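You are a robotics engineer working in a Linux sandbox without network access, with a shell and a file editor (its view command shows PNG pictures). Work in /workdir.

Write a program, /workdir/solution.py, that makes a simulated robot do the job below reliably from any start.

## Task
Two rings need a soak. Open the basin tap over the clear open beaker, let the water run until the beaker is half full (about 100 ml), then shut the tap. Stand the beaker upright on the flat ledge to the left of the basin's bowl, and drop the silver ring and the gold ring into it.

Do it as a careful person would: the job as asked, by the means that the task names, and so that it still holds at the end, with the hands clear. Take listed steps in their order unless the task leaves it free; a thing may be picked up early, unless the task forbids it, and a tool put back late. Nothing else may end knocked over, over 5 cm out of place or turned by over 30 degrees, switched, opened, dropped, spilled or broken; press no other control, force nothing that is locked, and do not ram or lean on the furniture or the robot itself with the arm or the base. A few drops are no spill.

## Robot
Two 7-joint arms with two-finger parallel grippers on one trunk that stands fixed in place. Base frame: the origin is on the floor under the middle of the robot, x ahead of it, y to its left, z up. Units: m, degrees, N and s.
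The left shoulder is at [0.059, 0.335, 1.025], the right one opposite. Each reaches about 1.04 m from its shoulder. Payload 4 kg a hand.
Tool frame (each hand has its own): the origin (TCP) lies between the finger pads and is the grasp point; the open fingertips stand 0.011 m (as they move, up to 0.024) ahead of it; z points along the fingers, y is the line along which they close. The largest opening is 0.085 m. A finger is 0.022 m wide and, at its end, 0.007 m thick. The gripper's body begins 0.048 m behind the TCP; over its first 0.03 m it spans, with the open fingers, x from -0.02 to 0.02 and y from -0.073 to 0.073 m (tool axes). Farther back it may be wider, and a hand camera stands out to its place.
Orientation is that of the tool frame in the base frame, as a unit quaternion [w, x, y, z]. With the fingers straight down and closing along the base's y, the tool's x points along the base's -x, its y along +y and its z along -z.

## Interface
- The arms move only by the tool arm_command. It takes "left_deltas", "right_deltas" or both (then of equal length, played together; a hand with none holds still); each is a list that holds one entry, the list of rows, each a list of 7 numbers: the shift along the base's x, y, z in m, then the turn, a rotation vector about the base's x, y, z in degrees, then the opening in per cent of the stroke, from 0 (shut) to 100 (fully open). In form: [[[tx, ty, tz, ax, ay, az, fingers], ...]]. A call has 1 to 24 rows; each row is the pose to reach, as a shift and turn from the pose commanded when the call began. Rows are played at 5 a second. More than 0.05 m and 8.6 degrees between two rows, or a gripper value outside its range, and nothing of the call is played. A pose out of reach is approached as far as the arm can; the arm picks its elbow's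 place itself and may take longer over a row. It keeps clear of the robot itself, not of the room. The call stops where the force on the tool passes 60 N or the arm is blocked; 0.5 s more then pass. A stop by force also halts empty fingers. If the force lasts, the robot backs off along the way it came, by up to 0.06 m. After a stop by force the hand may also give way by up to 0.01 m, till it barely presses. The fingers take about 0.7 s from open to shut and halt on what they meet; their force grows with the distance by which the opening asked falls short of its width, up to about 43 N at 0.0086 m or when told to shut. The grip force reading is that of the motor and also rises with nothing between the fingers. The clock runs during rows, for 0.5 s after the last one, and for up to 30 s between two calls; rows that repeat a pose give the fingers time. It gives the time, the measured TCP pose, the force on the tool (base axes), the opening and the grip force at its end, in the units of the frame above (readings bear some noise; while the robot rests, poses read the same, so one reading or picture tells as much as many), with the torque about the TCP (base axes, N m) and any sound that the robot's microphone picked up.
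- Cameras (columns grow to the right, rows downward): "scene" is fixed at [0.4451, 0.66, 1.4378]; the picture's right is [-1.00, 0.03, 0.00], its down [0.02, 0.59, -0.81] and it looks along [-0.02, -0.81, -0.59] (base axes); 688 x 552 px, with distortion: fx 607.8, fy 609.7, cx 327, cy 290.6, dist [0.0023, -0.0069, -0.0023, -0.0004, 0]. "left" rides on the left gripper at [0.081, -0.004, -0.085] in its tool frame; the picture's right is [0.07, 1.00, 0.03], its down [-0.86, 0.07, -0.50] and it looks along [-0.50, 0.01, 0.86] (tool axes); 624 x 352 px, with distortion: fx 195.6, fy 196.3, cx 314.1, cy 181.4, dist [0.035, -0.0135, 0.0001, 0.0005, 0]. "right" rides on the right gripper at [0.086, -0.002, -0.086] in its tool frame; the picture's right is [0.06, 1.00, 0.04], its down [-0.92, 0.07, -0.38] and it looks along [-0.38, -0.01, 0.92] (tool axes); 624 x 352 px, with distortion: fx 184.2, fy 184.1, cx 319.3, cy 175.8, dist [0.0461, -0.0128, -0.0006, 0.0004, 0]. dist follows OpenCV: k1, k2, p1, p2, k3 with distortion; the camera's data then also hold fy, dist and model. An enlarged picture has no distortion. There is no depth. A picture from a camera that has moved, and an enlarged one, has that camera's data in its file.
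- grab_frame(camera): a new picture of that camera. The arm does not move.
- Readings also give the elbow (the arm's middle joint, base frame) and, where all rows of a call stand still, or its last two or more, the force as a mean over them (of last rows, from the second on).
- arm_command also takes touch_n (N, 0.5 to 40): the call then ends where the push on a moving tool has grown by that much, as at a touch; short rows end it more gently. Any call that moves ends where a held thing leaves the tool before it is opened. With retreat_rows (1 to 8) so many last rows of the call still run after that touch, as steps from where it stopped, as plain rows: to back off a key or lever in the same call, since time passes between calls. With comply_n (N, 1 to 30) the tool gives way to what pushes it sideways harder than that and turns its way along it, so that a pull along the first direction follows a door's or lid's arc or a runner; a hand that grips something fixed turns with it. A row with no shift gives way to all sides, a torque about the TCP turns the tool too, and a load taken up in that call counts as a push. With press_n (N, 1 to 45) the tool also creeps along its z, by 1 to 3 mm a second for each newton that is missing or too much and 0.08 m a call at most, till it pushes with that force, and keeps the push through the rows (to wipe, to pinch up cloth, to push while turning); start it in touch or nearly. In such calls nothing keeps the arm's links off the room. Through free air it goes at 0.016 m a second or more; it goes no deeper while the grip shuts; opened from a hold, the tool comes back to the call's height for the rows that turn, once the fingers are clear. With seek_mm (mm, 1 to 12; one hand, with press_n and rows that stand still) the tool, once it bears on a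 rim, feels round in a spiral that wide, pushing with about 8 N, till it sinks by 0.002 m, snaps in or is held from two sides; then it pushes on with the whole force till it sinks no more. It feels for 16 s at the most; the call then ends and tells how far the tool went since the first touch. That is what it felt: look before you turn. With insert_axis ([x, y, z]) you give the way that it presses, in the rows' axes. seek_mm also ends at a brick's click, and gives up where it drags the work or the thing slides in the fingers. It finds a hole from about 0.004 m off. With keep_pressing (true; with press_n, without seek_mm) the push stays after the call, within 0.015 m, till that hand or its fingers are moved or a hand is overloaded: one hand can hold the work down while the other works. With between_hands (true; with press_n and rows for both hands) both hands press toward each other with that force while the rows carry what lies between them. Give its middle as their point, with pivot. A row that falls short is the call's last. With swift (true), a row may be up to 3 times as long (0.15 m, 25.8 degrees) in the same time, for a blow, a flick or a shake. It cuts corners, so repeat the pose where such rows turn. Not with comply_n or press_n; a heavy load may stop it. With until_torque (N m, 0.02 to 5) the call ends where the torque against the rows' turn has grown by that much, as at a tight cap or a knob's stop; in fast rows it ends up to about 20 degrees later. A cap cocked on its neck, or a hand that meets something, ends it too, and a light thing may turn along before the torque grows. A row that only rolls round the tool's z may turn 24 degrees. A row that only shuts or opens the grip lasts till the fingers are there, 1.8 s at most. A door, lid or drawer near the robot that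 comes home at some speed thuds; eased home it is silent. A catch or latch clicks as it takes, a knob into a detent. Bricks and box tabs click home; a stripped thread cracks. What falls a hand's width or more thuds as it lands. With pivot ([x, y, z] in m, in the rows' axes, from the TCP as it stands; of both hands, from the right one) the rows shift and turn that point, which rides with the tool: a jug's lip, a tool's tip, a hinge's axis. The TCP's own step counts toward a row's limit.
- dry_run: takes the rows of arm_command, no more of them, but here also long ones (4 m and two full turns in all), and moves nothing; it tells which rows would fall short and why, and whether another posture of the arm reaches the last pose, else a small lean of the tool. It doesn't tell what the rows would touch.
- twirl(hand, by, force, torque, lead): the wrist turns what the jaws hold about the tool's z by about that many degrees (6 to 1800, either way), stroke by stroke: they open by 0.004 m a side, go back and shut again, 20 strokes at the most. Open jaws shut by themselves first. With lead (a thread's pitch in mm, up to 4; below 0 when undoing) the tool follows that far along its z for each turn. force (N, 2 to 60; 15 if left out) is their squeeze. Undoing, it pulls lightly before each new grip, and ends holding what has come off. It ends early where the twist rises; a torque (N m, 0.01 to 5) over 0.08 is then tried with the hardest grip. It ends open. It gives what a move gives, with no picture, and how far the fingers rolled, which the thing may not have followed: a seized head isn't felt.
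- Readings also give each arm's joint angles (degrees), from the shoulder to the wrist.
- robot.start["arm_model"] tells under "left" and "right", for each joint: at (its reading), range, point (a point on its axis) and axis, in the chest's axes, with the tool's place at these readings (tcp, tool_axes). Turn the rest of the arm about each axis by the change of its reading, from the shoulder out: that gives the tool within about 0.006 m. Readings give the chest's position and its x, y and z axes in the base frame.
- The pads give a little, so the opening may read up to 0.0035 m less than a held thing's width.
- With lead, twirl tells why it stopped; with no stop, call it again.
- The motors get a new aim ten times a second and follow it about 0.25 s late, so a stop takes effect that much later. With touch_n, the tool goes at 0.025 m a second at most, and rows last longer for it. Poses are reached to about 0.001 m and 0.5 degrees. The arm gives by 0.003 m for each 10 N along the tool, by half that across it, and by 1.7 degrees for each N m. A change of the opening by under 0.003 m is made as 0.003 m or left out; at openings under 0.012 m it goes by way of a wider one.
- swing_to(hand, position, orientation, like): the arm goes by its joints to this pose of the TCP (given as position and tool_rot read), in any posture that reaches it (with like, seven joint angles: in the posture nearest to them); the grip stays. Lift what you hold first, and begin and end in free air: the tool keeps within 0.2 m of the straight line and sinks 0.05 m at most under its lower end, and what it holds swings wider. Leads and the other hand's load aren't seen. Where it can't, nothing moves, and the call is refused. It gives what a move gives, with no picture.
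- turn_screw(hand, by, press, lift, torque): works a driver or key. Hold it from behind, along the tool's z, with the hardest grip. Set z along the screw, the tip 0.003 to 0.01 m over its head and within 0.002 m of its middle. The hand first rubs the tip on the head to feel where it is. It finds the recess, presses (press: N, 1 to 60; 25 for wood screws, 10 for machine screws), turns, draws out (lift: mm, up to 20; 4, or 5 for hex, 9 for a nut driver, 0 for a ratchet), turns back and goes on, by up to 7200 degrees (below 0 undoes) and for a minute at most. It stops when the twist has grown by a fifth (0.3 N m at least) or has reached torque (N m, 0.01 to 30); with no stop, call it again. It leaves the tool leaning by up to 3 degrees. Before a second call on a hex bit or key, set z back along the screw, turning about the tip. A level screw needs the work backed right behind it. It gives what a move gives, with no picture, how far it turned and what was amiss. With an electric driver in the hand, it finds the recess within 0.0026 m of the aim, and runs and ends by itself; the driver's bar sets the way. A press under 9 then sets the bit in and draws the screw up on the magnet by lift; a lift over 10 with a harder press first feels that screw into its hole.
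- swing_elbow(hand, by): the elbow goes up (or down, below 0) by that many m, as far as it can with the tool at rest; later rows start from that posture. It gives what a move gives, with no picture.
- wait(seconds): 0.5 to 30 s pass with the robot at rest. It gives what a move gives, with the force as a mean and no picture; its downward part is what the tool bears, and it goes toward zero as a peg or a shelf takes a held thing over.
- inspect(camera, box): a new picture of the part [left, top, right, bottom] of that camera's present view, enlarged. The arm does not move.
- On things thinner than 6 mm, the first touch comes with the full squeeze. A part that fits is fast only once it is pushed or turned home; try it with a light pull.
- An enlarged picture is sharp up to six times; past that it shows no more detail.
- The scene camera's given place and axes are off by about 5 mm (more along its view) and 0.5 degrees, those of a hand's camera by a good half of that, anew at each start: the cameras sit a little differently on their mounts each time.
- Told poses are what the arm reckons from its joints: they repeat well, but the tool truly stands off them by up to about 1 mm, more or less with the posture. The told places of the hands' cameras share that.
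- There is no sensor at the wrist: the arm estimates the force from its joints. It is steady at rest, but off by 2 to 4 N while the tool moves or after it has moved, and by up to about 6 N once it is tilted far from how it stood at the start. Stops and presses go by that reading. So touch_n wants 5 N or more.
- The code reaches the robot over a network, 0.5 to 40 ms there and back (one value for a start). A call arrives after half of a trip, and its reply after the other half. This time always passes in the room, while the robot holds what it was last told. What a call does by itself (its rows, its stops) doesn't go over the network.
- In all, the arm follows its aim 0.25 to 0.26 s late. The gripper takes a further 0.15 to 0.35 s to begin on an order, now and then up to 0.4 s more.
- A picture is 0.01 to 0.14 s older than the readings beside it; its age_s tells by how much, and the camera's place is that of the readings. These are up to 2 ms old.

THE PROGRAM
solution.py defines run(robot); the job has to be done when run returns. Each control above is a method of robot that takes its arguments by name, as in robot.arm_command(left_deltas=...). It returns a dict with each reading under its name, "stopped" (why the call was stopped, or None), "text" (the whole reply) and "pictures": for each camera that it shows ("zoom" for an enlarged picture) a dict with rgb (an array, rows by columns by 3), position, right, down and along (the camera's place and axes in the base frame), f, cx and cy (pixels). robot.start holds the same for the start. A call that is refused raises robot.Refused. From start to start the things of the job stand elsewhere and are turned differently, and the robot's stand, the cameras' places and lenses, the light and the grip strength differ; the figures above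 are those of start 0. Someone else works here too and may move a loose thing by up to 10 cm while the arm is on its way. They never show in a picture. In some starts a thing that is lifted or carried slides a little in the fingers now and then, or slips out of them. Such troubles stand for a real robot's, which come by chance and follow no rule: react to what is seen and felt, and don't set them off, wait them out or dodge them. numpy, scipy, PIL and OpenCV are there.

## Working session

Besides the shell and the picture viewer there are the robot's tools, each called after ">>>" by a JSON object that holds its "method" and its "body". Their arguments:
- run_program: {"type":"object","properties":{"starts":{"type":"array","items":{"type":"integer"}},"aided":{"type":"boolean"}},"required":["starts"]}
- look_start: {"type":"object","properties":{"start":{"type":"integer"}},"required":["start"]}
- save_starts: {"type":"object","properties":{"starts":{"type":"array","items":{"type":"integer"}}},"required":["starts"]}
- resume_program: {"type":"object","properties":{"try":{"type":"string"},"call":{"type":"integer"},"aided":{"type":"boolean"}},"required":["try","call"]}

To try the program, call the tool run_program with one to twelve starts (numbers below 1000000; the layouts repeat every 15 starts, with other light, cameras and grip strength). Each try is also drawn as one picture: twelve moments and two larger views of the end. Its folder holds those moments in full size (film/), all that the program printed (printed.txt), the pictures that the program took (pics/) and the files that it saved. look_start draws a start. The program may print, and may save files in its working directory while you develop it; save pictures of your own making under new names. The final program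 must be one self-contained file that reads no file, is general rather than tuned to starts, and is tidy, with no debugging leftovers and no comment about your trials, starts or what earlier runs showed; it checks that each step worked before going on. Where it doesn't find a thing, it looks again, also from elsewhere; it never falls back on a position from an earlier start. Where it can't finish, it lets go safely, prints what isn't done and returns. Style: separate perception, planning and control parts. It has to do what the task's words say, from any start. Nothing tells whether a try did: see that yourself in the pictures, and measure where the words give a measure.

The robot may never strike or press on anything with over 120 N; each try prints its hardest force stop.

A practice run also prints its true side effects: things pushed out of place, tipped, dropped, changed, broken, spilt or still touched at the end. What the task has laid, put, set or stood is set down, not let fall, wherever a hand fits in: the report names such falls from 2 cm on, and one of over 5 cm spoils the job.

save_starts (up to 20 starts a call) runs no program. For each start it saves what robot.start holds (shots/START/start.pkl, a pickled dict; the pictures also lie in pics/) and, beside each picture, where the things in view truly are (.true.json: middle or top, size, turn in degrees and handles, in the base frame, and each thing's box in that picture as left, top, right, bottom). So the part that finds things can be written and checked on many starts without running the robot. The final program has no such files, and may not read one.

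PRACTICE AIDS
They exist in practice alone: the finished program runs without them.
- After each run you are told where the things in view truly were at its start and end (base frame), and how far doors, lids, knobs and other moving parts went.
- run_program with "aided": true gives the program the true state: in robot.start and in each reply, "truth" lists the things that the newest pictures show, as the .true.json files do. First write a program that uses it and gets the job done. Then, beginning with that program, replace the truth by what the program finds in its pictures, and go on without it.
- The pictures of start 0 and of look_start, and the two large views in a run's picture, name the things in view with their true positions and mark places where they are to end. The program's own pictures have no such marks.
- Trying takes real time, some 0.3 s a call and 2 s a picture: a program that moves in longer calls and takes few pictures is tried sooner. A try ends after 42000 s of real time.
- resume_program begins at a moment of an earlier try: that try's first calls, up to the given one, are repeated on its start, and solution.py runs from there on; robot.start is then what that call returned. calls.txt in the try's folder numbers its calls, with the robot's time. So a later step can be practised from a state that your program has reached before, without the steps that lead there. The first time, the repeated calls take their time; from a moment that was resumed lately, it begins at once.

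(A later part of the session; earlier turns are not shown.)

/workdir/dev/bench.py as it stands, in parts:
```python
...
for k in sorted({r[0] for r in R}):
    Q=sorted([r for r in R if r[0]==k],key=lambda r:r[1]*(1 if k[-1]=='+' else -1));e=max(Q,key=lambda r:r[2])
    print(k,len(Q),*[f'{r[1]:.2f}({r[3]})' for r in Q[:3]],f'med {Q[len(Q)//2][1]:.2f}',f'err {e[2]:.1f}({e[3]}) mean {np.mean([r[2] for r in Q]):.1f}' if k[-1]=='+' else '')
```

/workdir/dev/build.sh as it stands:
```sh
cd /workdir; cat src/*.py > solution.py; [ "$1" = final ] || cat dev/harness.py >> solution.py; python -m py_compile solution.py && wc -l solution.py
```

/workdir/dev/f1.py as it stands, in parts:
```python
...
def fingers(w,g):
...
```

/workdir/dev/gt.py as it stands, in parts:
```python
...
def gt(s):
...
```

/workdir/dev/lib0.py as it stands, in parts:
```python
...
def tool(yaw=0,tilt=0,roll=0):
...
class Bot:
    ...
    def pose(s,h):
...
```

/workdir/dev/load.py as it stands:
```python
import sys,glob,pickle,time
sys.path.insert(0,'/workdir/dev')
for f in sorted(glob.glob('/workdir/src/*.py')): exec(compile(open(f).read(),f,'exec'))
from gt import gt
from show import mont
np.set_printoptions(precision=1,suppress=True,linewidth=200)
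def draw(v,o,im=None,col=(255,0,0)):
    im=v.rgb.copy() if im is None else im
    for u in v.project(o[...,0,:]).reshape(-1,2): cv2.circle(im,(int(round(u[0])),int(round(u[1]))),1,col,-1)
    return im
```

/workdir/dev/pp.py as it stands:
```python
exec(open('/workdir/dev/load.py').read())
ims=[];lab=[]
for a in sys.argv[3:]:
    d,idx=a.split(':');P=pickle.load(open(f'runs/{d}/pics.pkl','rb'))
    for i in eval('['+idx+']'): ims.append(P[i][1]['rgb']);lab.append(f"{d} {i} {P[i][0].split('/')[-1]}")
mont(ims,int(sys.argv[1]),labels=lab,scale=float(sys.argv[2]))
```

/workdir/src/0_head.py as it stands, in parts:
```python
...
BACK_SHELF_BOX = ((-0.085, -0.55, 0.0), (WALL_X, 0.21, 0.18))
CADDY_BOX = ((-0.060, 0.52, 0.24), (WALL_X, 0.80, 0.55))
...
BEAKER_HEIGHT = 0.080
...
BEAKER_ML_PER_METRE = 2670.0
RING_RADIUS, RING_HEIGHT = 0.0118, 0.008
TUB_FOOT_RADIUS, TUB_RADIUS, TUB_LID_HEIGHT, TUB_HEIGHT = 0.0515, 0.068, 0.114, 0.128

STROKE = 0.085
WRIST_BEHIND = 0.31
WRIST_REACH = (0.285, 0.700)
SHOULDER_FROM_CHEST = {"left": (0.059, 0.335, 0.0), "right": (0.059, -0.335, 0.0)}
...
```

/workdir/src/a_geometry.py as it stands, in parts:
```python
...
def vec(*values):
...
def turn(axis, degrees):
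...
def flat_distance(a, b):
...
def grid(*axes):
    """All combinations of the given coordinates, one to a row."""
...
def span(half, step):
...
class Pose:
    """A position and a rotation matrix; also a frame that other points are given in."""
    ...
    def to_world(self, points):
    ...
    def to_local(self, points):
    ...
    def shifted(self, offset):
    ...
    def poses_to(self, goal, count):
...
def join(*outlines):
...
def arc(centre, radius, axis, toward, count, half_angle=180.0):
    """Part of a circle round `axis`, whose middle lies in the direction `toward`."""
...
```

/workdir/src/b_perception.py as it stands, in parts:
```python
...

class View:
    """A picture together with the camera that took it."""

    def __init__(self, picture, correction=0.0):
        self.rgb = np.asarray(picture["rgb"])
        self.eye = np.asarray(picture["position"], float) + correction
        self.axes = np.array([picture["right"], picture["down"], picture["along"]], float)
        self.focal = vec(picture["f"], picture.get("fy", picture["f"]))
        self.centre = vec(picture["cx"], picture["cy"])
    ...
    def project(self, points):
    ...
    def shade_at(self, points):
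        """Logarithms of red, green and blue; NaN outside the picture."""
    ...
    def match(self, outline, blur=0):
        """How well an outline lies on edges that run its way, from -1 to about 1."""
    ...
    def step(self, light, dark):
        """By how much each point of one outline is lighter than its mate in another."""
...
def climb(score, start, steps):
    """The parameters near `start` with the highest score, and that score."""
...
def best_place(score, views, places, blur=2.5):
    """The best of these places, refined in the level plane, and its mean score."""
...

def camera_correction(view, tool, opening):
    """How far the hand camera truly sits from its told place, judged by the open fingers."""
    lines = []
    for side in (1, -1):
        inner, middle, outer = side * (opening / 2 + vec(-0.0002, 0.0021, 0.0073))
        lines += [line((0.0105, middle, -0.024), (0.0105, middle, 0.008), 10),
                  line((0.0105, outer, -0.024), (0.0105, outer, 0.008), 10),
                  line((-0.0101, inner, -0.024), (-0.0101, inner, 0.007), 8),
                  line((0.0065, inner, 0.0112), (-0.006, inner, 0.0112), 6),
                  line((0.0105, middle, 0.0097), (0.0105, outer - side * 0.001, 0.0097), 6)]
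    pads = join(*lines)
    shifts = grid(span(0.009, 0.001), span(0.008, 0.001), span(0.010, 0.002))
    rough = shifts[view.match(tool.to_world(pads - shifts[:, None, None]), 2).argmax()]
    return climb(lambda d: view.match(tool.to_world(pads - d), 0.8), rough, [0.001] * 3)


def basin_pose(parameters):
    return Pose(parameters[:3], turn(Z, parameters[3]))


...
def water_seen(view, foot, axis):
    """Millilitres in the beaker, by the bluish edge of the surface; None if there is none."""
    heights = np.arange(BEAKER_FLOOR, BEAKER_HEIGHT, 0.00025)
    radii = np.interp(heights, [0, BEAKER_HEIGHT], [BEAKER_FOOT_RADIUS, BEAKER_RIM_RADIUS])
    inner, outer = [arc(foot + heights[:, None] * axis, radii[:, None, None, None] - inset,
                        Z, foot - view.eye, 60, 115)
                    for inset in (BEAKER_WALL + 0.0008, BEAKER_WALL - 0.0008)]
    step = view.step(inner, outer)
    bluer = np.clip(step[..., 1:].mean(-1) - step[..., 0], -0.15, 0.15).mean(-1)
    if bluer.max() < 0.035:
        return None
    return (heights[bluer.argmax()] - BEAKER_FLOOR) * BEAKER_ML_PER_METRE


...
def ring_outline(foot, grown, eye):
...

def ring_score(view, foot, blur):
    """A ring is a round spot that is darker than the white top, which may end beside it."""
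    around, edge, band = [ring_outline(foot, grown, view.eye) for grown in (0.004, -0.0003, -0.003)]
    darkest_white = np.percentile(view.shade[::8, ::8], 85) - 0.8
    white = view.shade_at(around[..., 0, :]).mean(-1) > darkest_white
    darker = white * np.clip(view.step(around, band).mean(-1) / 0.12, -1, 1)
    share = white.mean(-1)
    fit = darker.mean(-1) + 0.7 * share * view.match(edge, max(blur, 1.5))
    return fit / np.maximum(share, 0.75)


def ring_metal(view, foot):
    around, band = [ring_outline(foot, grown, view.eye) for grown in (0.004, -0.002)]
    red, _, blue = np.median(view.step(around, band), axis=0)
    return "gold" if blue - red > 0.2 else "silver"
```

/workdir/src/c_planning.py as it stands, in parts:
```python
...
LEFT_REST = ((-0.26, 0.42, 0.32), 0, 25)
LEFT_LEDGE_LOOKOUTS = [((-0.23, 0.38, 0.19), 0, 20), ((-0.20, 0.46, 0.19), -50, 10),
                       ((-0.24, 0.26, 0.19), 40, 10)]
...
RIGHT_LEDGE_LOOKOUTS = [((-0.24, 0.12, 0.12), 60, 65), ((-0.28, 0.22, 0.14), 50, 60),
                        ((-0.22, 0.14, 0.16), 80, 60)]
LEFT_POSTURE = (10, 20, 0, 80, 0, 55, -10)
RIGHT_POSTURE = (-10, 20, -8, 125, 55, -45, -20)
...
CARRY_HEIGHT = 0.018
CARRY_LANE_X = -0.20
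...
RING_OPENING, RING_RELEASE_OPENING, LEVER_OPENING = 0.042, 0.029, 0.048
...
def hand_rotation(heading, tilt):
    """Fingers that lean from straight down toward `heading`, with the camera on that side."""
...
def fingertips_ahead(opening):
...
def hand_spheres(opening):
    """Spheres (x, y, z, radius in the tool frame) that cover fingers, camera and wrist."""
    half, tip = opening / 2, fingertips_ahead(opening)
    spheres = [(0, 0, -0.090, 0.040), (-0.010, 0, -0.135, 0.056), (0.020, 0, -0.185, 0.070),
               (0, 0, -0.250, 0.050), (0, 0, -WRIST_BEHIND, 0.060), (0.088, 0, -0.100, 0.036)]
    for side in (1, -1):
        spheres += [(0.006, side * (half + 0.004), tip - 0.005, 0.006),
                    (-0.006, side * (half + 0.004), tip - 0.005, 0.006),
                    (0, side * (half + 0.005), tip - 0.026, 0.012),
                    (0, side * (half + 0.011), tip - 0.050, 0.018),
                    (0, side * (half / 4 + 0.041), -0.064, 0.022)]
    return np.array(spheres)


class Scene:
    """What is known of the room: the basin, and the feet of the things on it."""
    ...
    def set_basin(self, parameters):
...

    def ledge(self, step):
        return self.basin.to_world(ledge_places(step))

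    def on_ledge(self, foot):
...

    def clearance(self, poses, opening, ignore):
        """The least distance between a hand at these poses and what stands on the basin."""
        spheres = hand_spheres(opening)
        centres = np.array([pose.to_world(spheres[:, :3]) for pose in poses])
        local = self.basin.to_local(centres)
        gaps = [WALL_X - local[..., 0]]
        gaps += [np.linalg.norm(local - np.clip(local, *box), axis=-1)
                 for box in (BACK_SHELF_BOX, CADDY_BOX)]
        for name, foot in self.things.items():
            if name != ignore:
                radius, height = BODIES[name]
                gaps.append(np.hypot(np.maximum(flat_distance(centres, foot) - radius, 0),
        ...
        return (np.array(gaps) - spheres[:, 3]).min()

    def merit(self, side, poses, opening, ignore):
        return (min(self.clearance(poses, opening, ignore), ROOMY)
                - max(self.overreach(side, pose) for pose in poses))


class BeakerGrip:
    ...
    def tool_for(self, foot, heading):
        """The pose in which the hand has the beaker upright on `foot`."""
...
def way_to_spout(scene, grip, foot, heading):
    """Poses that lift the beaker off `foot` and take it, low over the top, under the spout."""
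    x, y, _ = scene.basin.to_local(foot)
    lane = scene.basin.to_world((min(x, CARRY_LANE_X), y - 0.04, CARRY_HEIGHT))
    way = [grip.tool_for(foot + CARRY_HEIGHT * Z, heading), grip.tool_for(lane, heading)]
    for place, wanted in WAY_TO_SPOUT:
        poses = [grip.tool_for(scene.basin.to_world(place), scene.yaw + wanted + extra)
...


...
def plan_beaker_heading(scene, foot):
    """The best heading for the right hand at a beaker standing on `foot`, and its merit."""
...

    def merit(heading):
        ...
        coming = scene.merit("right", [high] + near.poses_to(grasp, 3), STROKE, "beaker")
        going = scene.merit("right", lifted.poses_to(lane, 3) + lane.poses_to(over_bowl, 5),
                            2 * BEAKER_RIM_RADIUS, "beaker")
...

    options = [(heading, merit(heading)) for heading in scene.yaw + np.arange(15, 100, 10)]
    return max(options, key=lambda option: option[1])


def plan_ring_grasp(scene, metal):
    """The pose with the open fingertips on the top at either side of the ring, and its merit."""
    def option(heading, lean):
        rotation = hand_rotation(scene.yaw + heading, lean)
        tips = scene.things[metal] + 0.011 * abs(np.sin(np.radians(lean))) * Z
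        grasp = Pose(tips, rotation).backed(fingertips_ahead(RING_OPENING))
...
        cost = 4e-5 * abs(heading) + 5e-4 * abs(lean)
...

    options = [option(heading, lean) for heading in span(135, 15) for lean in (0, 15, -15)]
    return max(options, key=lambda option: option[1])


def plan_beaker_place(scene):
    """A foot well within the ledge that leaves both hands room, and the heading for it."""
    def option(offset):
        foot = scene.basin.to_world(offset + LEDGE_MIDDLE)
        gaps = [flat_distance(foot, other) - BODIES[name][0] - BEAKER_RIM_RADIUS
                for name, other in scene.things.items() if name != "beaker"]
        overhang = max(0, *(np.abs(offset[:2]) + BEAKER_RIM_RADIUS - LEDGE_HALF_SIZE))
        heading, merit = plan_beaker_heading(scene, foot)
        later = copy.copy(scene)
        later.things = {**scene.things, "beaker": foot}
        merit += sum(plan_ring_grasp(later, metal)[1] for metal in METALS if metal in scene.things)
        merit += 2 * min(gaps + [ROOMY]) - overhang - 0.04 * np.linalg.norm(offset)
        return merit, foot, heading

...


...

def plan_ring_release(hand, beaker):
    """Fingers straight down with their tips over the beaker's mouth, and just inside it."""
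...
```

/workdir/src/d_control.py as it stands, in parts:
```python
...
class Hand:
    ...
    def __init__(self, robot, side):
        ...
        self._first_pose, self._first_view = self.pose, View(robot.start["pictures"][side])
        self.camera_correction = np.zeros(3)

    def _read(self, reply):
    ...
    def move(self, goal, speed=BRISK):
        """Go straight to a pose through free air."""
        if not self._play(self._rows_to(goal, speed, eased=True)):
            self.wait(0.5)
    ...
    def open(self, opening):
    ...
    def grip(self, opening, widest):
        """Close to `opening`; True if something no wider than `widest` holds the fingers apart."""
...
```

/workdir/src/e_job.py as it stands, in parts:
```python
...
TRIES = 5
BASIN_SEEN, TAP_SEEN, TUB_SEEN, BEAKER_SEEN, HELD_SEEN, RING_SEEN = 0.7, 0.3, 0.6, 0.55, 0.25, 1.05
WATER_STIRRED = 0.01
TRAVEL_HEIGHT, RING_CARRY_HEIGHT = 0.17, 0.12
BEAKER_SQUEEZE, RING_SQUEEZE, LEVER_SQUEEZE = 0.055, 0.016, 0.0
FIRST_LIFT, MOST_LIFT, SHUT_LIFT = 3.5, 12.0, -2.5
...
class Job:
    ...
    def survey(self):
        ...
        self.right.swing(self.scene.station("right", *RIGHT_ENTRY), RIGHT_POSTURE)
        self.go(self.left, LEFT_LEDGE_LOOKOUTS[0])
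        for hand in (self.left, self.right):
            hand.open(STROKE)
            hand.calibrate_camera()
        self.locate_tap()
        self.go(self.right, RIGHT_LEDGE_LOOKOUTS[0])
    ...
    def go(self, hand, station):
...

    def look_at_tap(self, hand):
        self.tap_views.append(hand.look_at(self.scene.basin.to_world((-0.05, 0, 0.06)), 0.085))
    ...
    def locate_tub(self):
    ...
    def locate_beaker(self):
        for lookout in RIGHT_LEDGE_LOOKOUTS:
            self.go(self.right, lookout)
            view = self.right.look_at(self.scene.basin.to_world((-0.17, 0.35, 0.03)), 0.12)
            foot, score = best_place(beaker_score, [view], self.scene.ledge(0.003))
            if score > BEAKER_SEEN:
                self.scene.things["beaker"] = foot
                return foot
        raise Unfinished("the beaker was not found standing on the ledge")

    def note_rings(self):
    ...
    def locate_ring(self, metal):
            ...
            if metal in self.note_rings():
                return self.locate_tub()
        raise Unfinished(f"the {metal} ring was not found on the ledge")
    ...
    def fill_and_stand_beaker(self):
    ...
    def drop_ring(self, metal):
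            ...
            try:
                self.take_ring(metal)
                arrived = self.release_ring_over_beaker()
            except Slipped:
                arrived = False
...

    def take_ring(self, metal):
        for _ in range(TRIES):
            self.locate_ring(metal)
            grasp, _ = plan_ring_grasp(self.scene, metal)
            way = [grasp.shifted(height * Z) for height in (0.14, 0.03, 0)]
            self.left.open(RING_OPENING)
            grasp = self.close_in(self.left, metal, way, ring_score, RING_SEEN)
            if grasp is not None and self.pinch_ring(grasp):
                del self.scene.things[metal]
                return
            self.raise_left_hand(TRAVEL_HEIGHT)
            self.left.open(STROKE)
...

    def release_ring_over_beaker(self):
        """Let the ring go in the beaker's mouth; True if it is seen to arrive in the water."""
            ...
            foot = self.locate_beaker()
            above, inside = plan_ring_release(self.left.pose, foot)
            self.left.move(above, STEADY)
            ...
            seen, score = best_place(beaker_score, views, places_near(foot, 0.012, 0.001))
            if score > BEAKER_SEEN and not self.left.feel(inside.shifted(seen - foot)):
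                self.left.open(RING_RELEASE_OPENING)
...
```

View /workdir/dev/m.png

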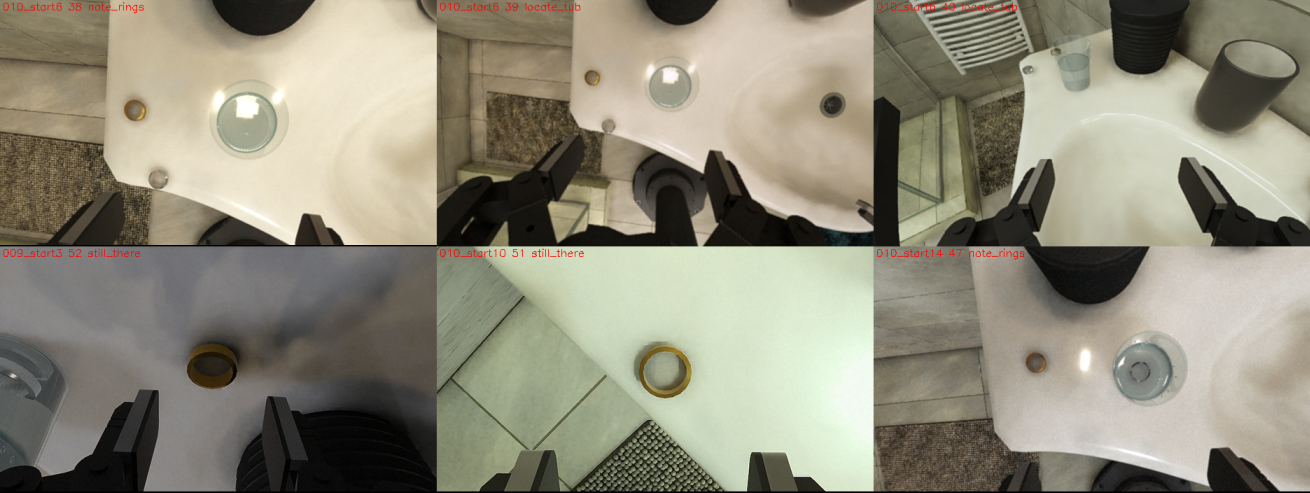

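```bash
cd /workdir && python - <<'E'
s=open('src/b_perception.py').read()
a=s.index('def ring_score');b=s.index('def ring_metal')
s=s[:a]+'''def ring_score(view, foot, blur):
    """A ring is a dark band round a light hole; the white top may end just beside it."""
    around, edge, band = [ring_outline(foot, grown, view.eye) for grown in (0.004, -0.0003, -0.003)]
    darkest_white = np.percentile(view.shade[::8, ::8], 85) - 0.8
    white = view.shade_at(around[..., 0, :]).mean(-1) > darkest_white
    darker = white * np.clip(view.step(around, band).mean(-1) / 0.12, -1, 1)
    hole = arc(foot + RING_HEIGHT / 2 * Z, 0.003, Z, X, 4)
    hollow = (view.shade_at(hole[..., 0, :]).mean(-1) > darkest_white - 0.15).mean(-1)
    bore = arc(foot + RING_HEIGHT * Z, RING_RADIUS - RING_WALL, Z, X, 12)
    roundness = view.match(join(edge, bore), max(blur, 1.5))
    share = white.mean(-1)
    fit = (0.5 + 0.5 * hollow) * 0.7 * darker.mean(-1) + share * roundness
    return fit / np.maximum(share, 0.75)


'''+s[b:]
open('src/b_perception.py','w').write(s)
s=open('src/0_head.py').read()
s=s.replace('RING_RADIUS, RING_HEIGHT = 0.0118, 0.008','RING_RADIUS, RING_HEIGHT, RING_WALL = 0.0118, 0.008, 0.002');open('src/0_head.py','w').write(s)
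s=open('dev/bench.py').read()
s=s.replace("e=max(Q,key=lambda r:r[2])","e=max(Q,key=lambda r:r[2]*(r[1]>.7))");open('dev/bench.py','w').write(s)
E
python dev/bench.py 009 010 | grep ring; cat > dev/slide.py <<'E'
exec(open('/workdir/dev/load.py').read())
for d in sorted(sum([glob.glob(f'/workdir/runs/{a}_start*') for a in sys.argv[1:]],[])):
    P=pickle.load(open(d+'/pics.pkl','rb'));E=[];G=[]
    for (n,p),(n2,q) in zip(P,P[1:]):
        if n.endswith('check_beaker'):
            T=Pose(*p['tool']);f,a=q['grip'];c=T.to_world(f+0.04*a);G.append([*((f+0.052*a)*1000),np.degrees(np.arctan2(a[0],-a[2]))])
            for t in p['truth'] or []:
                if t['name']=='refill beaker': E.append([*((c-t['centre'])*1000),t['tilt']])
    print(d[-11:],'range',np.ptp(G,axis=0),'err',np.abs(E).max(0) if E else '')
E
python dev/slide.py 009 010
```

```text
ring near+ 64 0.08(009_start4:44) 1.01(009_start3:52) 1.06(010_start12:46) med 1.36 err 6.2(010_start6:41) mean 2.9
ring near- 301 0.95(009_start3:52) 0.87(010_start13:54) 0.85(010_start6:51) med 0.33 
ring wide+ 78 1.17(009_start4:45) 1.18(009_start5:36) 1.19(009_start4:34) med 1.44 err 6.0(010_start6:38) mean 1.9
ring wide- 47 0.71(009_start3:39[-68. 418.]) 0.71(009_start3:48[-66. 419.]) 0.70(010_start9:50[-75. 415.]) med 0.53 
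/009_start0 range [1.1 0.5 0.9 1.9] err [1.  0.8 2.  1. ]
/009_start1 range [2.6 0.7 1.7 1.6] err [0.8 1.1 1.7 1. ]
/009_start2 range [0.5 0.6 0.5 0.4] err [1.6 0.7 2.  1. ]
/009_start3 range [1.  0.4 1.3 1.3] err [1.6 5.5 8.  1. ]
/009_start4 range [1.2 0.6 1.3 1.1] err [0.9 1.8 1.7 1. ]
/009_start5 range [0.4 1.2 0.8 0.8] err [0.8 1.4 2.2 1. ]
010_start10 range [4.  0.3 1.5 1.4] err [0.6 0.6 1.6 1. ]
010_start11 range [0.7 0.6 0.7 0.4] err [1.3 1.  2.  1. ]
010_start12 range [0.8 0.7 1.3 0.9] err [1.1 1.2 3.2 1. ]
010_start13 range [1.  0.7 0.7 0.6] err [2.  0.9 1.3 1. ]
010_start14 range [0.9 0.7 1.6 0.1] err [1.3 1.2 1.9 1. ]
/010_start6 range [0.6 0.7 1.2 1.8] err [1.  0.8 2.4 1. ]
/010_start7 range [1.5 0.9 1.  0.8] err [1.6 0.8 2.6 1. ]
/010_start8 range [1.1 0.8 1.6 1.5] err [1.1 0.9 1.8 2. ]
/010_start9 range [1.5 0.4 0.8 0.9] err [0.9 1.5 1.7 1. ]
```

```bash
cd /workdir && grep -E "camera_corr|find_tap" runs/009_start3/log.txt runs/010_start10/log.txt | cut -c1-130; cat > dev/cam.py <<'E'
exec(open('/workdir/dev/load.py').read())
cal=pickle.load(open('dev/cal.pkl','rb'))
for d in sorted(sum([glob.glob(f'/workdir/runs/{a}_start*') for a in sys.argv[1:]],[])):
    P=pickle.load(open(d+'/pics.pkl','rb'));s=int(d.split('start')[1]);o=[]
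    for i,h in enumerate(('left','right')):
        p=P[i][1];c,sc=camera_correction(View(p),Pose(*p['tool']),p['width']);o+=[h[0],c*1000,round(sc,2),cal.get((s,h),np.zeros(0))*1000]
    g=gt(s);b=[p['basin'] for n,p in P]
    print(s,*o,'tap',(b[5][:3]-g['O'])*1000,(b[-1][:3]-g['O'])*1000)
E
python dev/cam.py 009 010; python dev/pp.py 3 .7 009_start3:0,1,12
```

```text
runs/009_start3/log.txt:   > camera_correction [ 0.0007  0.003  -0.0025] 0.674 cpu 0.10
runs/009_start3/log.txt:   > camera_correction [ 0.0048 -0.0002 -0.0077] 0.5126 cpu 0.09
runs/009_start3/log.txt:   > find_tap [  0.6975  -0.1202   0.8281   5.1803 -24.5759] 0.4814 cpu 0.87
runs/009_start3/log.txt:   > find_tap [  0.6988  -0.1181   0.8267   5.5804 -24.8341] 0.3826 cpu 1.25
runs/010_start10/log.txt:   > camera_correction [ 0.0024 -0.0022  0.0001] 0.4989 cpu 0.11
runs/010_start10/log.txt:   > camera_correction [ 0.0005 -0.0024  0.0022] 0.6859 cpu 0.09
runs/010_start10/log.txt:   > find_tap [  0.7297  -0.2476   0.8352  -3.4631 -23.7636] 0.4713 cpu 1.04
runs/010_start10/log.txt:   > find_tap [  0.73    -0.2476   0.8352  -3.3746 -23.5703] 0.4352 cpu 1.27
0 l [-3.9 -2.1  3.5] 0.6 [] r [ 0.3 -0.3  1.9] 0.71 [] tap [-0.2  1.   0.2] [-0.1  0.7  0.2]
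1 l [-0.5 -0.2  6. ] 0.65 [-0.3  0.   5.4] r [-3.1 -2.5  2.8] 0.74 [-2.7 -2.3  2.6] tap [-0.6 -0.2  0. ] [-0.7  0.4 -0.2]
2 l [1.  0.4 5.3] 0.64 [1.  0.6 5.3] r [-0.4 -4.8 -0.7] 0.65 [ 0.1 -4.8 -0.6] tap [0.3 0.1 1.1] [0.1 0.4 1. ]
3 l [ 0.7  3.  -2.5] 0.67 [ 0.8  2.7 -3.2] r [ 4.8 -0.2 -7.7] 0.51 [ 1.3 -2.3 -2.2] tap [-0.5 -3.2  4.1] [ 0.8 -1.1  2.7]
4 l [0.7 2.1 2.6] 0.68 [1.1 1.9 2.4] r [-0.9 -0.1  0.8] 0.79 [-0.6 -0.3  0.5] tap [-0.1 -0.8 -1.6] [-0.2 -0.5 -1.7]
5 l [0.8 0.  4.3] 0.67 [ 0.9 -0.1  3.8] r [-1.3 -3.2  2.2] 0.71 [-1.5 -3.5  2.3] tap [-0.1 -0.3  0.5] [0.2 0.2 0.3]
10 l [ 2.4 -2.2  0.1] 0.5 [] r [ 0.5 -2.4  2.2] 0.69 [] tap [ 0.7  0.4 -0.8] [ 1.   0.4 -0.8]
11 l [-1.9  0.4  5.5] 0.61 [-2.2  0.1  5.5] r [ 3.2 -0.9 -3.7] 0.82 [ 3.4 -0.9 -3.6] tap [-0.6 -0.3  0.2] [ 0.2  1.8 -0.9]
12 l [-0.1  3.4  6.4] 0.61 [0.2 3.5 6.1] r [ 0.7 -3.7 -1.7] 0.79 [ 0.6 -3.7 -1.4] tap [-0.6  0.3  1.6] [-0.7 -0.1  1.8]
13 l [ 0.4 -3.   6.7] 0.63 [ 1.  -2.9  6. ] r [ 0.7 -1.4 -4.8] 0.86 [ 1.2 -1.4 -5.4] tap [-0.4  0.9 -2.6] [ 0.8  0.5 -2.9]
14 l [ 1.7 -1.7  0.1] 0.67 [] r [ 0.3 -3.1  1.9] 0.77 [] tap [ 0.6  0.3 -0.9] [ 0.7  0.4 -1. ]
6 l [ 3.4  1.2 -3. ] 0.7 [ 4.   1.3 -4.9] r [ 1.1 -2.4  0.6] 0.69 [ 1.2 -2.  -0.1] tap [-0.3  1.   0.6] [-0.5 -0.   1.1]
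7 l [-0.  -3.6  1.3] 0.63 [ 0.4 -3.8  0.7] r [ 1.5 -0.2 -1.9] 0.82 [ 1.6 -0.1 -1.6] tap [-0.9  1.3  1.2] [-1.2  1.3  1.4]
8 l [ 1.4 -1.2 -0.3] 0.65 [] r [ 8.8 -1.3 -0.7] 0.8 [] tap [ 0.1 -0.6 -0.4] [ 0.4 -0.1 -0.7]
9 l [-1.  -2.  -0.2] 0.68 [-0.7 -2.4 -0.1] r [-1.4 -1.8 -2.5] 0.8 [-1.1 -1.9 -2.6] tap [ 0.2 -0.6 -1.9] [-0.  -0.9 -1.5]
```

View /workdir/dev/m.png

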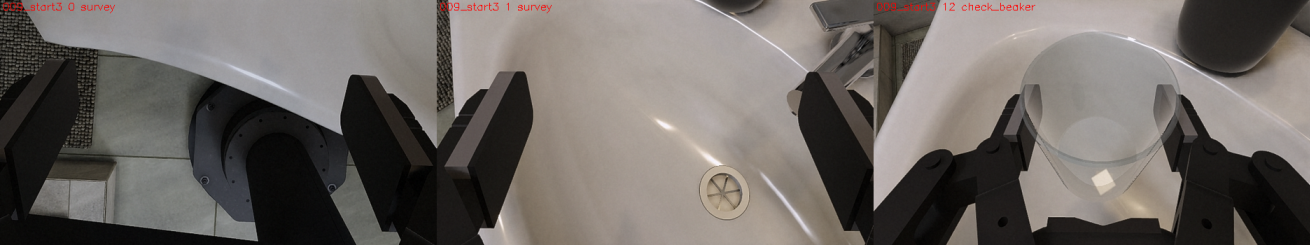

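```bash
cd /workdir && python - <<'E'
s=open('src/b_perception.py').read()
s=s.replace('''def camera_correction(view, tool, opening):
    """How far the hand camera truly sits from its told place, judged by the open fingers."""
''','''def camera_correction(sights, opening):
    """How far a hand camera truly sits from its told place, and a score.

    `sights` are pairs of a view of the open fingers and the tool's pose at that time.
    """
''')
a=s.index('    shifts = grid(span(0.009');b=s.index('def basin_pose')
s=s[:a]+'''
    def score(shift, blur):
        return np.mean([view.match(tool.to_world(pads - shift), blur) for view, tool in sights], 0)

    shifts = grid(span(0.012, 0.001), span(0.010, 0.001), span(0.012, 0.002))
    guesses = shifts[np.argsort(-score(shifts[:, None, None], 2))[:12]]
    fits = [climb(lambda shift: score(shift, 0.8), guess, [0.0007] * 3) for guess in guesses]
    return max(fits, key=lambda fit: fit[1])


'''+s[b:]
open('src/b_perception.py','w').write(s)
s=open('src/d_control.py').read()
a=s.index('    def look_at');
s=s[:a]+'''    def _enlarge(self, point, radius):
        camera = self._first_view
        point = self._first_pose.to_world(self.pose.to_local(point))
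        half = radius * camera.focal[0] / max((point - camera.eye) @ camera.axes[2], 0.03)
        centre = np.clip(camera.project(point), 0, camera.size)
        box = np.clip([centre - half, centre + half], 0, camera.size).astype(int)
        return self.robot.inspect(camera=self.side, box=box.ravel().tolist())["pictures"]["zoom"]

    def look_at(self, point, radius):
        """An enlarged view of what lies within `radius` of a point."""
        return View(self._enlarge(point, radius), self.pose.r @ self.camera_correction)

    def calibrate_camera(self):
        """Take one more view of the open fingers and correct the camera's place by all of them."""
        self._finger_sights.append((View(self._enlarge(self.pose.p, 0.038)), self.pose))
        correction, score = camera_correction(self._finger_sights, self.width)
        if score > FINGERS_SEEN:
            self.camera_correction = correction


'''
s=s.replace('''        self.camera_correction = np.zeros(3)
''','''        self._finger_sights, self.camera_correction = [], np.zeros(3)
''')
open('src/d_control.py','w').write(s)
s=open('src/b_perception.py').read()
s=s.replace('''class View:''','''# The least scores at which a thing counts as seen.
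FINGERS_SEEN, BASIN_SEEN, TAP_SEEN, TUB_SEEN = 0.35, 0.65, 0.30, 0.40
BEAKER_SEEN, HELD_BEAKER_SEEN, HALF_HIDDEN_BEAKER_SEEN = 0.54, 0.28, 0.42
RING_SEEN, WATER_SEEN, SPLASH_SEEN = 0.85, 0.035, 0.005


class View:''',1).replace('bluer.max() < 0.035','bluer.max() < WATER_SEEN')
open('src/b_perception.py','w').write(s)
s=open('src/e_job.py').read()
import re
s=re.sub(r'BASIN_SEEN, TAP_SEEN.*\nWATER_STIRRED.*\n','',s).replace('HELD_SEEN','HELD_BEAKER_SEEN').replace('WATER_STIRRED','SPLASH_SEEN').replace('if score > BEAKER_SEEN and not self.left','if score > HALF_HIDDEN_BEAKER_SEEN and not self.left')
open('src/e_job.py','w').write(s)
E
sed -i "s/camera_correction(View(p),Pose(\*p\['tool'\]),/camera_correction([(View(p),Pose(*p['tool']))],/" dev/cam.py; python dev/cam.py 009 010 | cut -d't' -f1
cat > dev/t6.py <<'E'
exec(open('/workdir/dev/load.py').read())
g=gt(5);sc=Scene([*g['O'],g['yaw']],[0,0,1.025]);sc.set_basin(vec(*g['O'],g['yaw'],-24))
sc.things['tub']=g['tub'];sc.things['beaker']=sc.basin.to_world((-.172,.36,0));print(sc.basin.to_local(g['tub'])*1000)
ys=np.arange(.53,.13,-.02);print('    ',*['%3d'%round(y*100) for y in ys])
for x in np.arange(0.04,-.3,-.02):
    o=[]
    for y in ys:
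        sc.things['gold']=f=sc.basin.to_world((x,y,0))
        o.append('  .' if flat_distance(f,g['tub'])<.075 or flat_distance(f,sc.things['beaker'])<.042 else '%3d'%round(plan_ring_grasp(sc,'gold')[1]*1000))
    print('%4d'%round(x*100),*o)
del sc.things['gold'],sc.things['beaker']
for x in np.arange(0.0,-.3,-.02):
    print('%4d'%round(x*100),*['  .' if flat_distance(f:=sc.basin.to_world((x,y,0)),g['tub'])<.095 else '%3d'%round(plan_beaker_heading(sc,f)[1]*1000) for y in ys])
E
python dev/t6.py
```

```text
0 l [-3.9 -2.1  3.5] 0.6 [] r [ 0.3 -0.3  1.9] 0.71 [] 
1 l [-0.5 -0.2  6. ] 0.65 [-0.3  0.   5.4] r [-3.1 -2.5  2.8] 0.74 [-2.7 -2.3  2.6] 
2 l [1.  0.4 5.3] 0.64 [1.  0.6 5.3] r [-0.4 -4.8 -0.7] 0.65 [ 0.1 -4.8 -0.6] 
3 l [ 0.7  3.  -2.5] 0.67 [ 0.8  2.7 -3.2] r [ 0.7 -2.6 -2.3] 0.74 [ 1.3 -2.3 -2.2] 
4 l [0.7 2.1 2.6] 0.68 [1.1 1.9 2.4] r [-0.9 -0.1  0.8] 0.79 [-0.6 -0.3  0.5] 
5 l [0.8 0.  4.3] 0.67 [ 0.9 -0.1  3.8] r [-1.3 -3.2  2.2] 0.71 [-1.5 -3.5  2.3] 
10 l [ 1.3 -1.6  1.6] 0.68 [] r [ 0.5 -2.4  2. ] 0.69 [] 
11 l [-1.9  0.4  5.5] 0.61 [-2.2  0.1  5.5] r [ 3.2 -0.9 -3.7] 0.83 [ 3.4 -0.9 -3.6] 
12 l [-0.1  3.3  6.4] 0.61 [0.2 3.5 6.1] r [ 0.7 -3.7 -1.7] 0.79 [ 0.6 -3.7 -1.4] 
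13 l [ 0.4 -3.   6.7] 0.62 [ 1.  -2.9  6. ] r [ 0.7 -1.4 -4.8] 0.87 [ 1.2 -1.4 -5.4] 
14 l [ 1.7 -1.7  0.1] 0.67 [] r [ 0.4 -3.1  1.9] 0.77 [] 
6 l [ 3.4  1.2 -3. ] 0.7 [ 4.   1.3 -4.9] r [ 1.  -2.4  0.7] 0.69 [ 1.2 -2.  -0.1] 
7 l [-0.  -3.6  1.3] 0.64 [ 0.4 -3.8  0.7] r [ 1.5 -0.2 -1.9] 0.82 [ 1.6 -0.1 -1.6] 
8 l [ 1.4 -1.2 -0.3] 0.65 [] r [ 8.8 -1.3 -0.7] 0.8 [] 
9 l [-1.  -2.  -0.3] 0.68 [-0.7 -2.4 -0.1] r [-1.4 -1.8 -2.5] 0.8 [-1.1 -1.9 -2.6] 
[-30.  346.7   0. ]
      53  51  49  47  45  43  41  39  37  35  33  31  29  27  25  23  21  19  17  15
   4 -134 -125 -129 -131 -133 -128 -120 -128   .   .   . -157 -163 -164 -170 -177 -184 -199 -211 -219
   2 -115 -103 -91 -92 -95 -98 -101   .   .   .   .   . -132 -139 -142 -150 -158 -176 -194 -203
   0 -97 -85 -67 -55 -58 -61   .   .   .   .   .   .   . -118 -115 -126 -141 -159 -177 -186
  -2 -78 -66 -49 -34 -39 -42   .   .   .   .   .   .   . -98 -93 -109 -124 -142 -160 -170
  -4 -63 -50 -35 -23 -20 -29   .   .   .   .   .   .   . -74 -77 -93 -107 -125 -142 -152
  -6 -44 -30 -20 -15 -15 -19   .   .   .   .   .   .   . -52 -60 -75 -90 -104 -113 -122
  -8 -25 -16 -15  -4  -5  -3 -16   .   .   .   .   . -30 -35 -36 -51 -73 -82 -91 -101
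 -10  -6  -8  -2   7   0  -1 -11 -21   .   .   . -28 -28 -15 -13 -32 -41 -56 -65 -78
 -12   7   7  11   7   8   0  -6 -22 -27 -28 -23 -25 -14 -10  -5 -19  -8 -20 -32 -44
 -14  14  15  15  16  17  11  -1 -12   .   . -18 -18 -13  -7  -3  -5   6   7   3  -8
 -16  18  18  18  18  18   9   4   .   .   .   .  -9  -4   7   8  10  10   7   8   7
 -18  18  19  19  18  18  10   1   .   .   .   .  -1  10  14  12  11  11  11  11  11
 -20  19  19  20  19  17  11  10   .   .   .   .  10  11  17  18  12  12  12  12  12
 -22  20  20  20  20  19  16  11  10   3   3  10  11  16  17  20  19  19  12  12  12
 -24  20  20  20  20  20  18  15  12  12  12  12  15  18  20  20  20  20  20  13  12
 -26  20  20  20  20  20  20  19  15  12  12  15  19  20  20  20  20  20  20  20  16
 -28  20  20  20  20  20  20  19  19  18  18  19  19  20  20  20  20  20  20  20  20
   0  16   7 -13 -24 -24   .   .   .   .   .   .   .   .   . -41 -48 -48 -48 -49 -49
  -2  18  12  -6 -23 -24   .   .   .   .   .   .   .   .   . -37 -40 -40 -40 -41 -42
  -4  18  18   0 -18 -23   .   .   .   .   .   .   .   .   . -28 -34 -35 -35 -35 -35
  -6  19  18  10  -6 -20   .   .   .   .   .   .   .   .   . -22 -22 -22 -22 -23 -23
  -8  20  19  18   8  -8 -14   .   .   .   .   .   .   .   . -20 -20 -20 -20 -20 -20
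 -10  20  20  18  18   4  -8   .   .   .   .   .   .   .   0 -12 -14 -14 -14 -14 -14
 -12  20  20  20  19  18   7  -1  -6   .   .   .  16  19  13   0  -7  -7  -7  -7  -7
 -14  20  20  20  20  20  18  18  14  14  18  18  19  20  20  17  12  12  12  12  12
 -16  20  20  20  20  20  20  20  20  19  20  20  20  20  20  20  20  20  20  20  20
 -18  20  20  20  20  20  20  20  20  20  20  20  20  20  20  20  20  20  20  20  20
 -20  20  20  20  20  20  20  20  20  20  20  20  20  20  20  20  20  20  20  20  20
 -22  20  20  20  20  20  20  20  20  20  20  20  20  20  20  20  20  20  20  20  20
 -24  20  20  20  20  20  20  20  20  20  20  20  20  20  20  20  20  20  20  20  20
 -26  20  20  20  20  20  20  20  20  20  20  20  20  19  19  19  19  19  19  20  20
 -28  20  20  20  20  20  20  20  20  20  19  19  19  19  19  19  19  19  19  19  19
```

```bash
cd /workdir && python - <<'E'
s=open('src/0_head.py').read()
s=s.replace('WRIST_REACH = (0.285, 0.700)','WRIST_REACH = (0.285, 0.705)').replace('STROKE = 0.085\n','STROKE, FINGER_WIDTH = 0.085, 0.022\n');open('src/0_head.py','w').write(s)
s=open('src/c_planning.py').read()
s=s.replace('''    x, y, _ = scene.basin.to_local(foot)
    lane = scene.basin.to_world((min(x, CARRY_LANE_X), y - 0.04, CARRY_HEIGHT))
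    way = [grip.tool_for(foot + CARRY_HEIGHT * Z, heading), grip.tool_for(lane, heading)]
''','''    ahead = turn(Z, heading) @ X
    past_lane = scene.basin.to_local(foot)[0] - CARRY_LANE_X
    back = np.clip(past_lane / max(ahead @ scene.basin.r[:, 0], 0.7), 0.03, 0.18)
    lifted = grip.tool_for(foot + CARRY_HEIGHT * Z, heading)
    way = [lifted, lifted.shifted(-back * ahead)]
''').replace('np.arange(15, 100, 10)','np.arange(-5, 100, 10)').replace('lifted.poses_to(lane, 3)','lifted.poses_to(lane, 4)')
a=s.index('def plan_ring_grasp');b=s.index('def plan_beaker_place')
s=s[:a]+'''def plan_ring_grasp(scene, metal):
    """The pose with the open fingertips on the top at either side of the ring, and its merit."""
    def option(heading, lean):
        # A leaning finger reaches the top with one corner only, so it takes the ring near that.
        aside = np.interp(abs(lean), [0, 15, 30, 45], [0, 0.004, 0.0085, 0.011])
        rise = (FINGER_WIDTH / 2 - aside) * abs(np.sin(np.radians(lean)))
        rotation = hand_rotation(scene.yaw + heading, lean)
        pinch = vec(-np.sign(lean) * aside, 0, fingertips_ahead(RING_OPENING))
        grasp = Pose(scene.things[metal] + rise * Z - rotation @ pinch, rotation)
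        column = [grasp.shifted(height * Z) for height in (0, 0.04, 0.09, 0.14)]
        cost = 4e-5 * abs(heading) + 3e-4 * abs(lean)
        return grasp, scene.merit("left", column, RING_OPENING, metal) - cost

    options = [option(heading, lean) for heading in span(135, 15) for lean in range(-30, 60, 15)]
    return max(options, key=lambda best: best[1])


def beaker_in_the_way(scene, metal):
    """Whether the ring can be got at only once the beaker stands elsewhere."""
    merit = plan_ring_grasp(scene, metal)[1]
    if merit > 0:
        return False
    elsewhere = scene.with_beaker_on(plan_beaker_place(scene)[0])
    return plan_ring_grasp(elsewhere, metal)[1] > merit + 0.005


'''+s[b:]
s=s.replace('''        later = copy.copy(scene)
        later.things = {**scene.things, "beaker": foot}
''','''        later = scene.with_beaker_on(foot)
''').replace('''    def ledge(self, step):''','''    def with_beaker_on(self, foot):
        other = copy.copy(self)
        other.things = {**self.things, "beaker": foot}
        return other

    def ledge(self, step):''')
s=s.replace('def clearance(self, poses, opening, ignore):','def clearance(self, side, poses, opening, ignore):').replace('self.clearance(poses, opening','self.clearance(side, poses, opening').replace('''
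                 for box in (BACK_SHELF_BOX, CADDY_BOX)]''',''' for box in KEEP_OUT[side]]''')
s=s.replace('''LEFT_POSTURE =''','''WATCHING_HAND_BOX = ((-0.45, -0.20, 0.09), (-0.19, 0.16, 0.28))
KEEP_OUT = {"left": (BACK_SHELF_BOX, CADDY_BOX, WATCHING_HAND_BOX),
            "right": (BACK_SHELF_BOX, CADDY_BOX)}
LEFT_POSTURE =''')
s=s.replace('''(0, side * (half + 0.005), tip - 0.026, 0.012),''','''(0, side * (half + 0.005), tip - 0.022, 0.012),''')
a=s.index('def plan_ring_release')
s=s[:a]+'''def plan_ring_release(scene, hand, ring_in_hand):
    """Fingers straight down with the ring over the beaker's mouth, and level with its rim.

    The opened fingers are too wide to go any deeper.
    """
    rim = scene.things["beaker"] + BEAKER_HEIGHT * Z
    pinch = vec(ring_in_hand[0] / 2, 0, fingertips_ahead(2 * RING_RADIUS))
    present = np.degrees(np.arctan2(hand.r[1, 0], hand.r[0, 0]))

    def option(heading):
        rotation = hand_rotation(heading, 0)
        poses = [Pose(rim + height * Z - rotation @ pinch, rotation) for height in (0.018, -0.002)]
        merit = scene.merit("left", poses, RING_RELEASE_OPENING, "beaker")
        return poses, merit - 1e-4 * abs(heading - present)

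    return max(map(option, [present, *span(90, 30)]), key=lambda best: best[1])[0]


'''
open('src/c_planning.py','w').write(s)

s=open('src/e_job.py').read()
s=s.replace('''        self.go(self.left, LEFT_LEDGE_LOOKOUTS[0])
        for hand in (self.left, self.right):
            hand.open(STROKE)
            hand.calibrate_camera()
''','''        for hand, lookouts in ((self.left, LEFT_LEDGE_LOOKOUTS), (self.right, RIGHT_LEDGE_LOOKOUTS)):
            hand.open(STROKE)
            hand.calibrate_camera()
            self.go(hand, lookouts[0])
            hand.calibrate_camera()
''')
s=s.replace('''        for lookout in RIGHT_LEDGE_LOOKOUTS:
            self.go(self.right, lookout)
            view = self.right.look_at(self.scene.basin.to_world((-0.17, 0.35, 0.03)), 0.12)
            foot, score = best_place(beaker_score, [view], self.scene.ledge(0.003))
            if score > BEAKER_SEEN:
                self.scene.things["beaker"] = foot
                return foot
''','''        for lookout in RIGHT_LEDGE_LOOKOUTS:
            self.go(self.right, lookout)
            for radius in (0.12, 0.22):
                view = self.right.look_at(self.scene.basin.to_world((-0.17, 0.35, 0.03)), radius)
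                foot, score = best_place(beaker_score, [view], self.scene.ledge(0.003))
                if score > BEAKER_SEEN:
                    self.scene.things["beaker"] = foot
                    return foot
''')
s=s.replace('''            self.locate_ring(metal)
            grasp, _''','''            self.locate_ring(metal)
            if not self.scene.on_ledge(self.locate_beaker()) or beaker_in_the_way(self.scene, metal):
                self.go(self.left, LEFT_REST)
                self.fill_and_stand_beaker()
                self.locate_ring(metal)
            self.locate_tub()
            grasp, _''').replace('return self.locate_tub()','return')
s=s.replace('''                del self.scene.things[metal]
                return
''','''                return self.left.pose.to_local(self.scene.things.pop(metal))
''').replace('''    def take_ring(self, metal):
''','''    def take_ring(self, metal):
        """Pick the ring off the ledge; returns its place in the tool frame."""
''').replace('''                self.take_ring(metal)
                arrived = self.release_ring_over_beaker()
''','''                arrived = self.release_ring_over_beaker(self.take_ring(metal))
''').replace('def release_ring_over_beaker(self):','def release_ring_over_beaker(self, ring_in_hand):').replace('plan_ring_release(self.left.pose, foot)','plan_ring_release(self.scene, self.left.pose, ring_in_hand)').replace('0.17, 0.12\n','0.17, 0.125\n')
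open('src/e_job.py','w').write(s)
s=open('src/d_control.py').read()
s=s.replace('''        """Go straight to a pose through free air."""
''','''        """Go straight to a pose through free air."""
''')
open('src/d_control.py','w').write(s)
E
python dev/t6.py | sed -n '1,15p;20,28p'; python dev/t4.py | cut -c1-130; sh dev/build.sh
```

```text
[-30.  346.7   0. ]
      53  51  49  47  45  43  41  39  37  35  33  31  29  27  25  23  21  19  17  15
   4 -50 -32 -19 -28 -36 -36 -37 -43   .   .   . -63 -47 -51 -44 -43 -52 -51 -51 -61
   2 -49 -32 -19 -26 -30 -32 -32   .   .   .   .   . -44 -42 -39 -36 -45 -51 -51 -57
   0 -36 -29 -19 -21 -24 -31   .   .   .   .   .   .   . -36 -36 -36 -42 -51 -51 -54
  -2 -36 -22 -16  -9 -16 -27   .   .   .   .   .   .   . -31 -32 -35 -41 -49 -50 -50
  -4 -24 -12 -15  -4 -10 -21   .   .   .   .   .   .   . -30 -27 -31 -32 -46 -49 -50
  -6 -14 -21 -10   3  -4 -16   .   .   .   .   .   .   . -25 -20 -26 -26 -35 -46 -46
  -8  -5 -11   0  10   5  -3 -16   .   .   .   .   . -19 -15 -11 -21 -25 -25 -32 -36
 -10   7   7   7  10   5   6  -7 -22   .   .   . -24 -16  -7  -3 -11 -19 -21 -21 -25
 -12  10  10  12  10  11   6  -5 -18 -22 -25 -24 -24 -12  -7  -3   4  -1 -10 -13 -24
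 -14  14  15  15  16  17  11  -1 -12   .   . -15 -15  -8  -8   0   3   1  -1 -12 -20
 -16  18  18  18  18  18  12   3   .   .   .   .  -5   0   1  12   9   9  -5 -16 -23
 -18  18  19  19  18  18  12   0   .   .   .   .   0   7  13  13  12   8  -8 -11 -25
 -20  19  19  20  19  17  14   9   .   .   .   .   9  14  15  15  11   8  -6 -16 -24
   0  16  17  -2 -21 -24   .   .   .   .   .   .   .   .   . -29 -34 -41 -41 -41 -41
  -2  18  18   1  -8 -21   .   .   .   .   .   .   .   .   . -35 -37 -37 -37 -37 -37
  -4  18  18  13  -2 -15   .   .   .   .   .   .   .   .   . -35 -35 -35 -35 -35 -35
  -6  19  18  18   5  -9   .   .   .   .   .   .   .   .   . -22 -22 -22 -22 -22 -22
  -8  20  19  18  13  -3  -9   .   .   .   .   .   .   .   . -20 -20 -20 -20 -20 -20
 -10  20  20  18  18  12   0   .   .   .   .   .   .   .   0 -14 -14 -14 -14 -14 -14
 -12  20  20  20  19  18  17   9   5   .   .   .  16  19  14   2  -3  -7  -7  -7  -7
 -14  20  20  20  20  20  18  18  18  18  18  18  19  20  20  17  12  12  12  12  12
 -16  20  20  20  20  20  20  20  20  19  20  20  20  20  20  20  20  20  20  20  20
0 True 51 20 place [  0. -60.] 51 silver [-51.8  64.8] -4 0 20 gold [-5.4 27.7] 71 0 17 lever 40 0.0 2.3
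1 False 61 20 place [ 15. -60.] 61 silver [-31.7  52.1] 6 0 20 gold [53.6 71.8] -9 15 15 lever 40 0.0 2.2
2 True 22 18 place [ 15. -60.] 62 silver [-54.1  12.1] 7 0 20 gold [55.3 83.5] -23 15 10 lever 40 0.0 2.3
3 True 50 20 place [-30. -60.] 60 silver [-25.6  77.8] 5 0 20 gold [48.4 10.5] 125 -15 6 lever 40 0.0 2.3
4 True 29 18 place [-15. -20.] 59 silver [-15.1 104. ] -11 0 19 gold [75.7 35.1] -11 0 19 lever 40 0.0 2.4
5 True 50 20 place [ -0. -40.] 50 silver [-70.5  67.1] -5 0 20 gold [55.  79.1] -20 15 14 lever 40 0.0 2.4
6 True 51 20 place [  0. -20.] 51 silver [-70.6  53.2] -4 0 20 gold [ 6.2 86. ] 56 0 18 lever 40 0.0 2.4
7 True 62 20 place [ 30. -60.] 42 silver [-72.4 -24.1] 27 0 19 gold [-21.6  33.9] -18 0 19 lever 40 0.0 2.4
8 False 55 20 place [15.  0.] 55 silver [-53.3  81.3] 0 0 20 gold [ -8.2 107.3] -30 0 19 lever 40 0.0 2.2
9 True 61 20 place [  0. -40.] 61 silver [-40.   93.3] 6 0 20 gold [ 8.6 50.7] 66 0 18 lever 40 0.0 2.3
10 False 51 20 place [ -0. -20.] 51 silver [-15.6  84.3] -34 0 19 gold [ 46.3 103.1] -49 15 11 lever 40 0.0 2.1
11 False 49 20 place [-15. -20.] 49 silver [ -1.1 110.9] -36 0 19 gold [47.4 82.1] -36 15 14 lever 40 0.0 2.2
12 True 59 20 place [-15. -40.] 59 silver [-67.5  66.9] 4 0 20 gold [72.9 41. ] -26 0 19 lever 40 0.0 2.4
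13 True 49 20 place [30. -0.] 49 silver [-40.4 -12.8] -6 15 16 gold [ 3.8 98.7] -36 0 19 lever 45 0.0 2.4
14 False 61 20 place [  0. -60.] 61 silver [-28.   60.2] 6 0 20 gold [27.1 58.7] -9 0 19 lever 40 0.0 2.2
1280 solution.py
```

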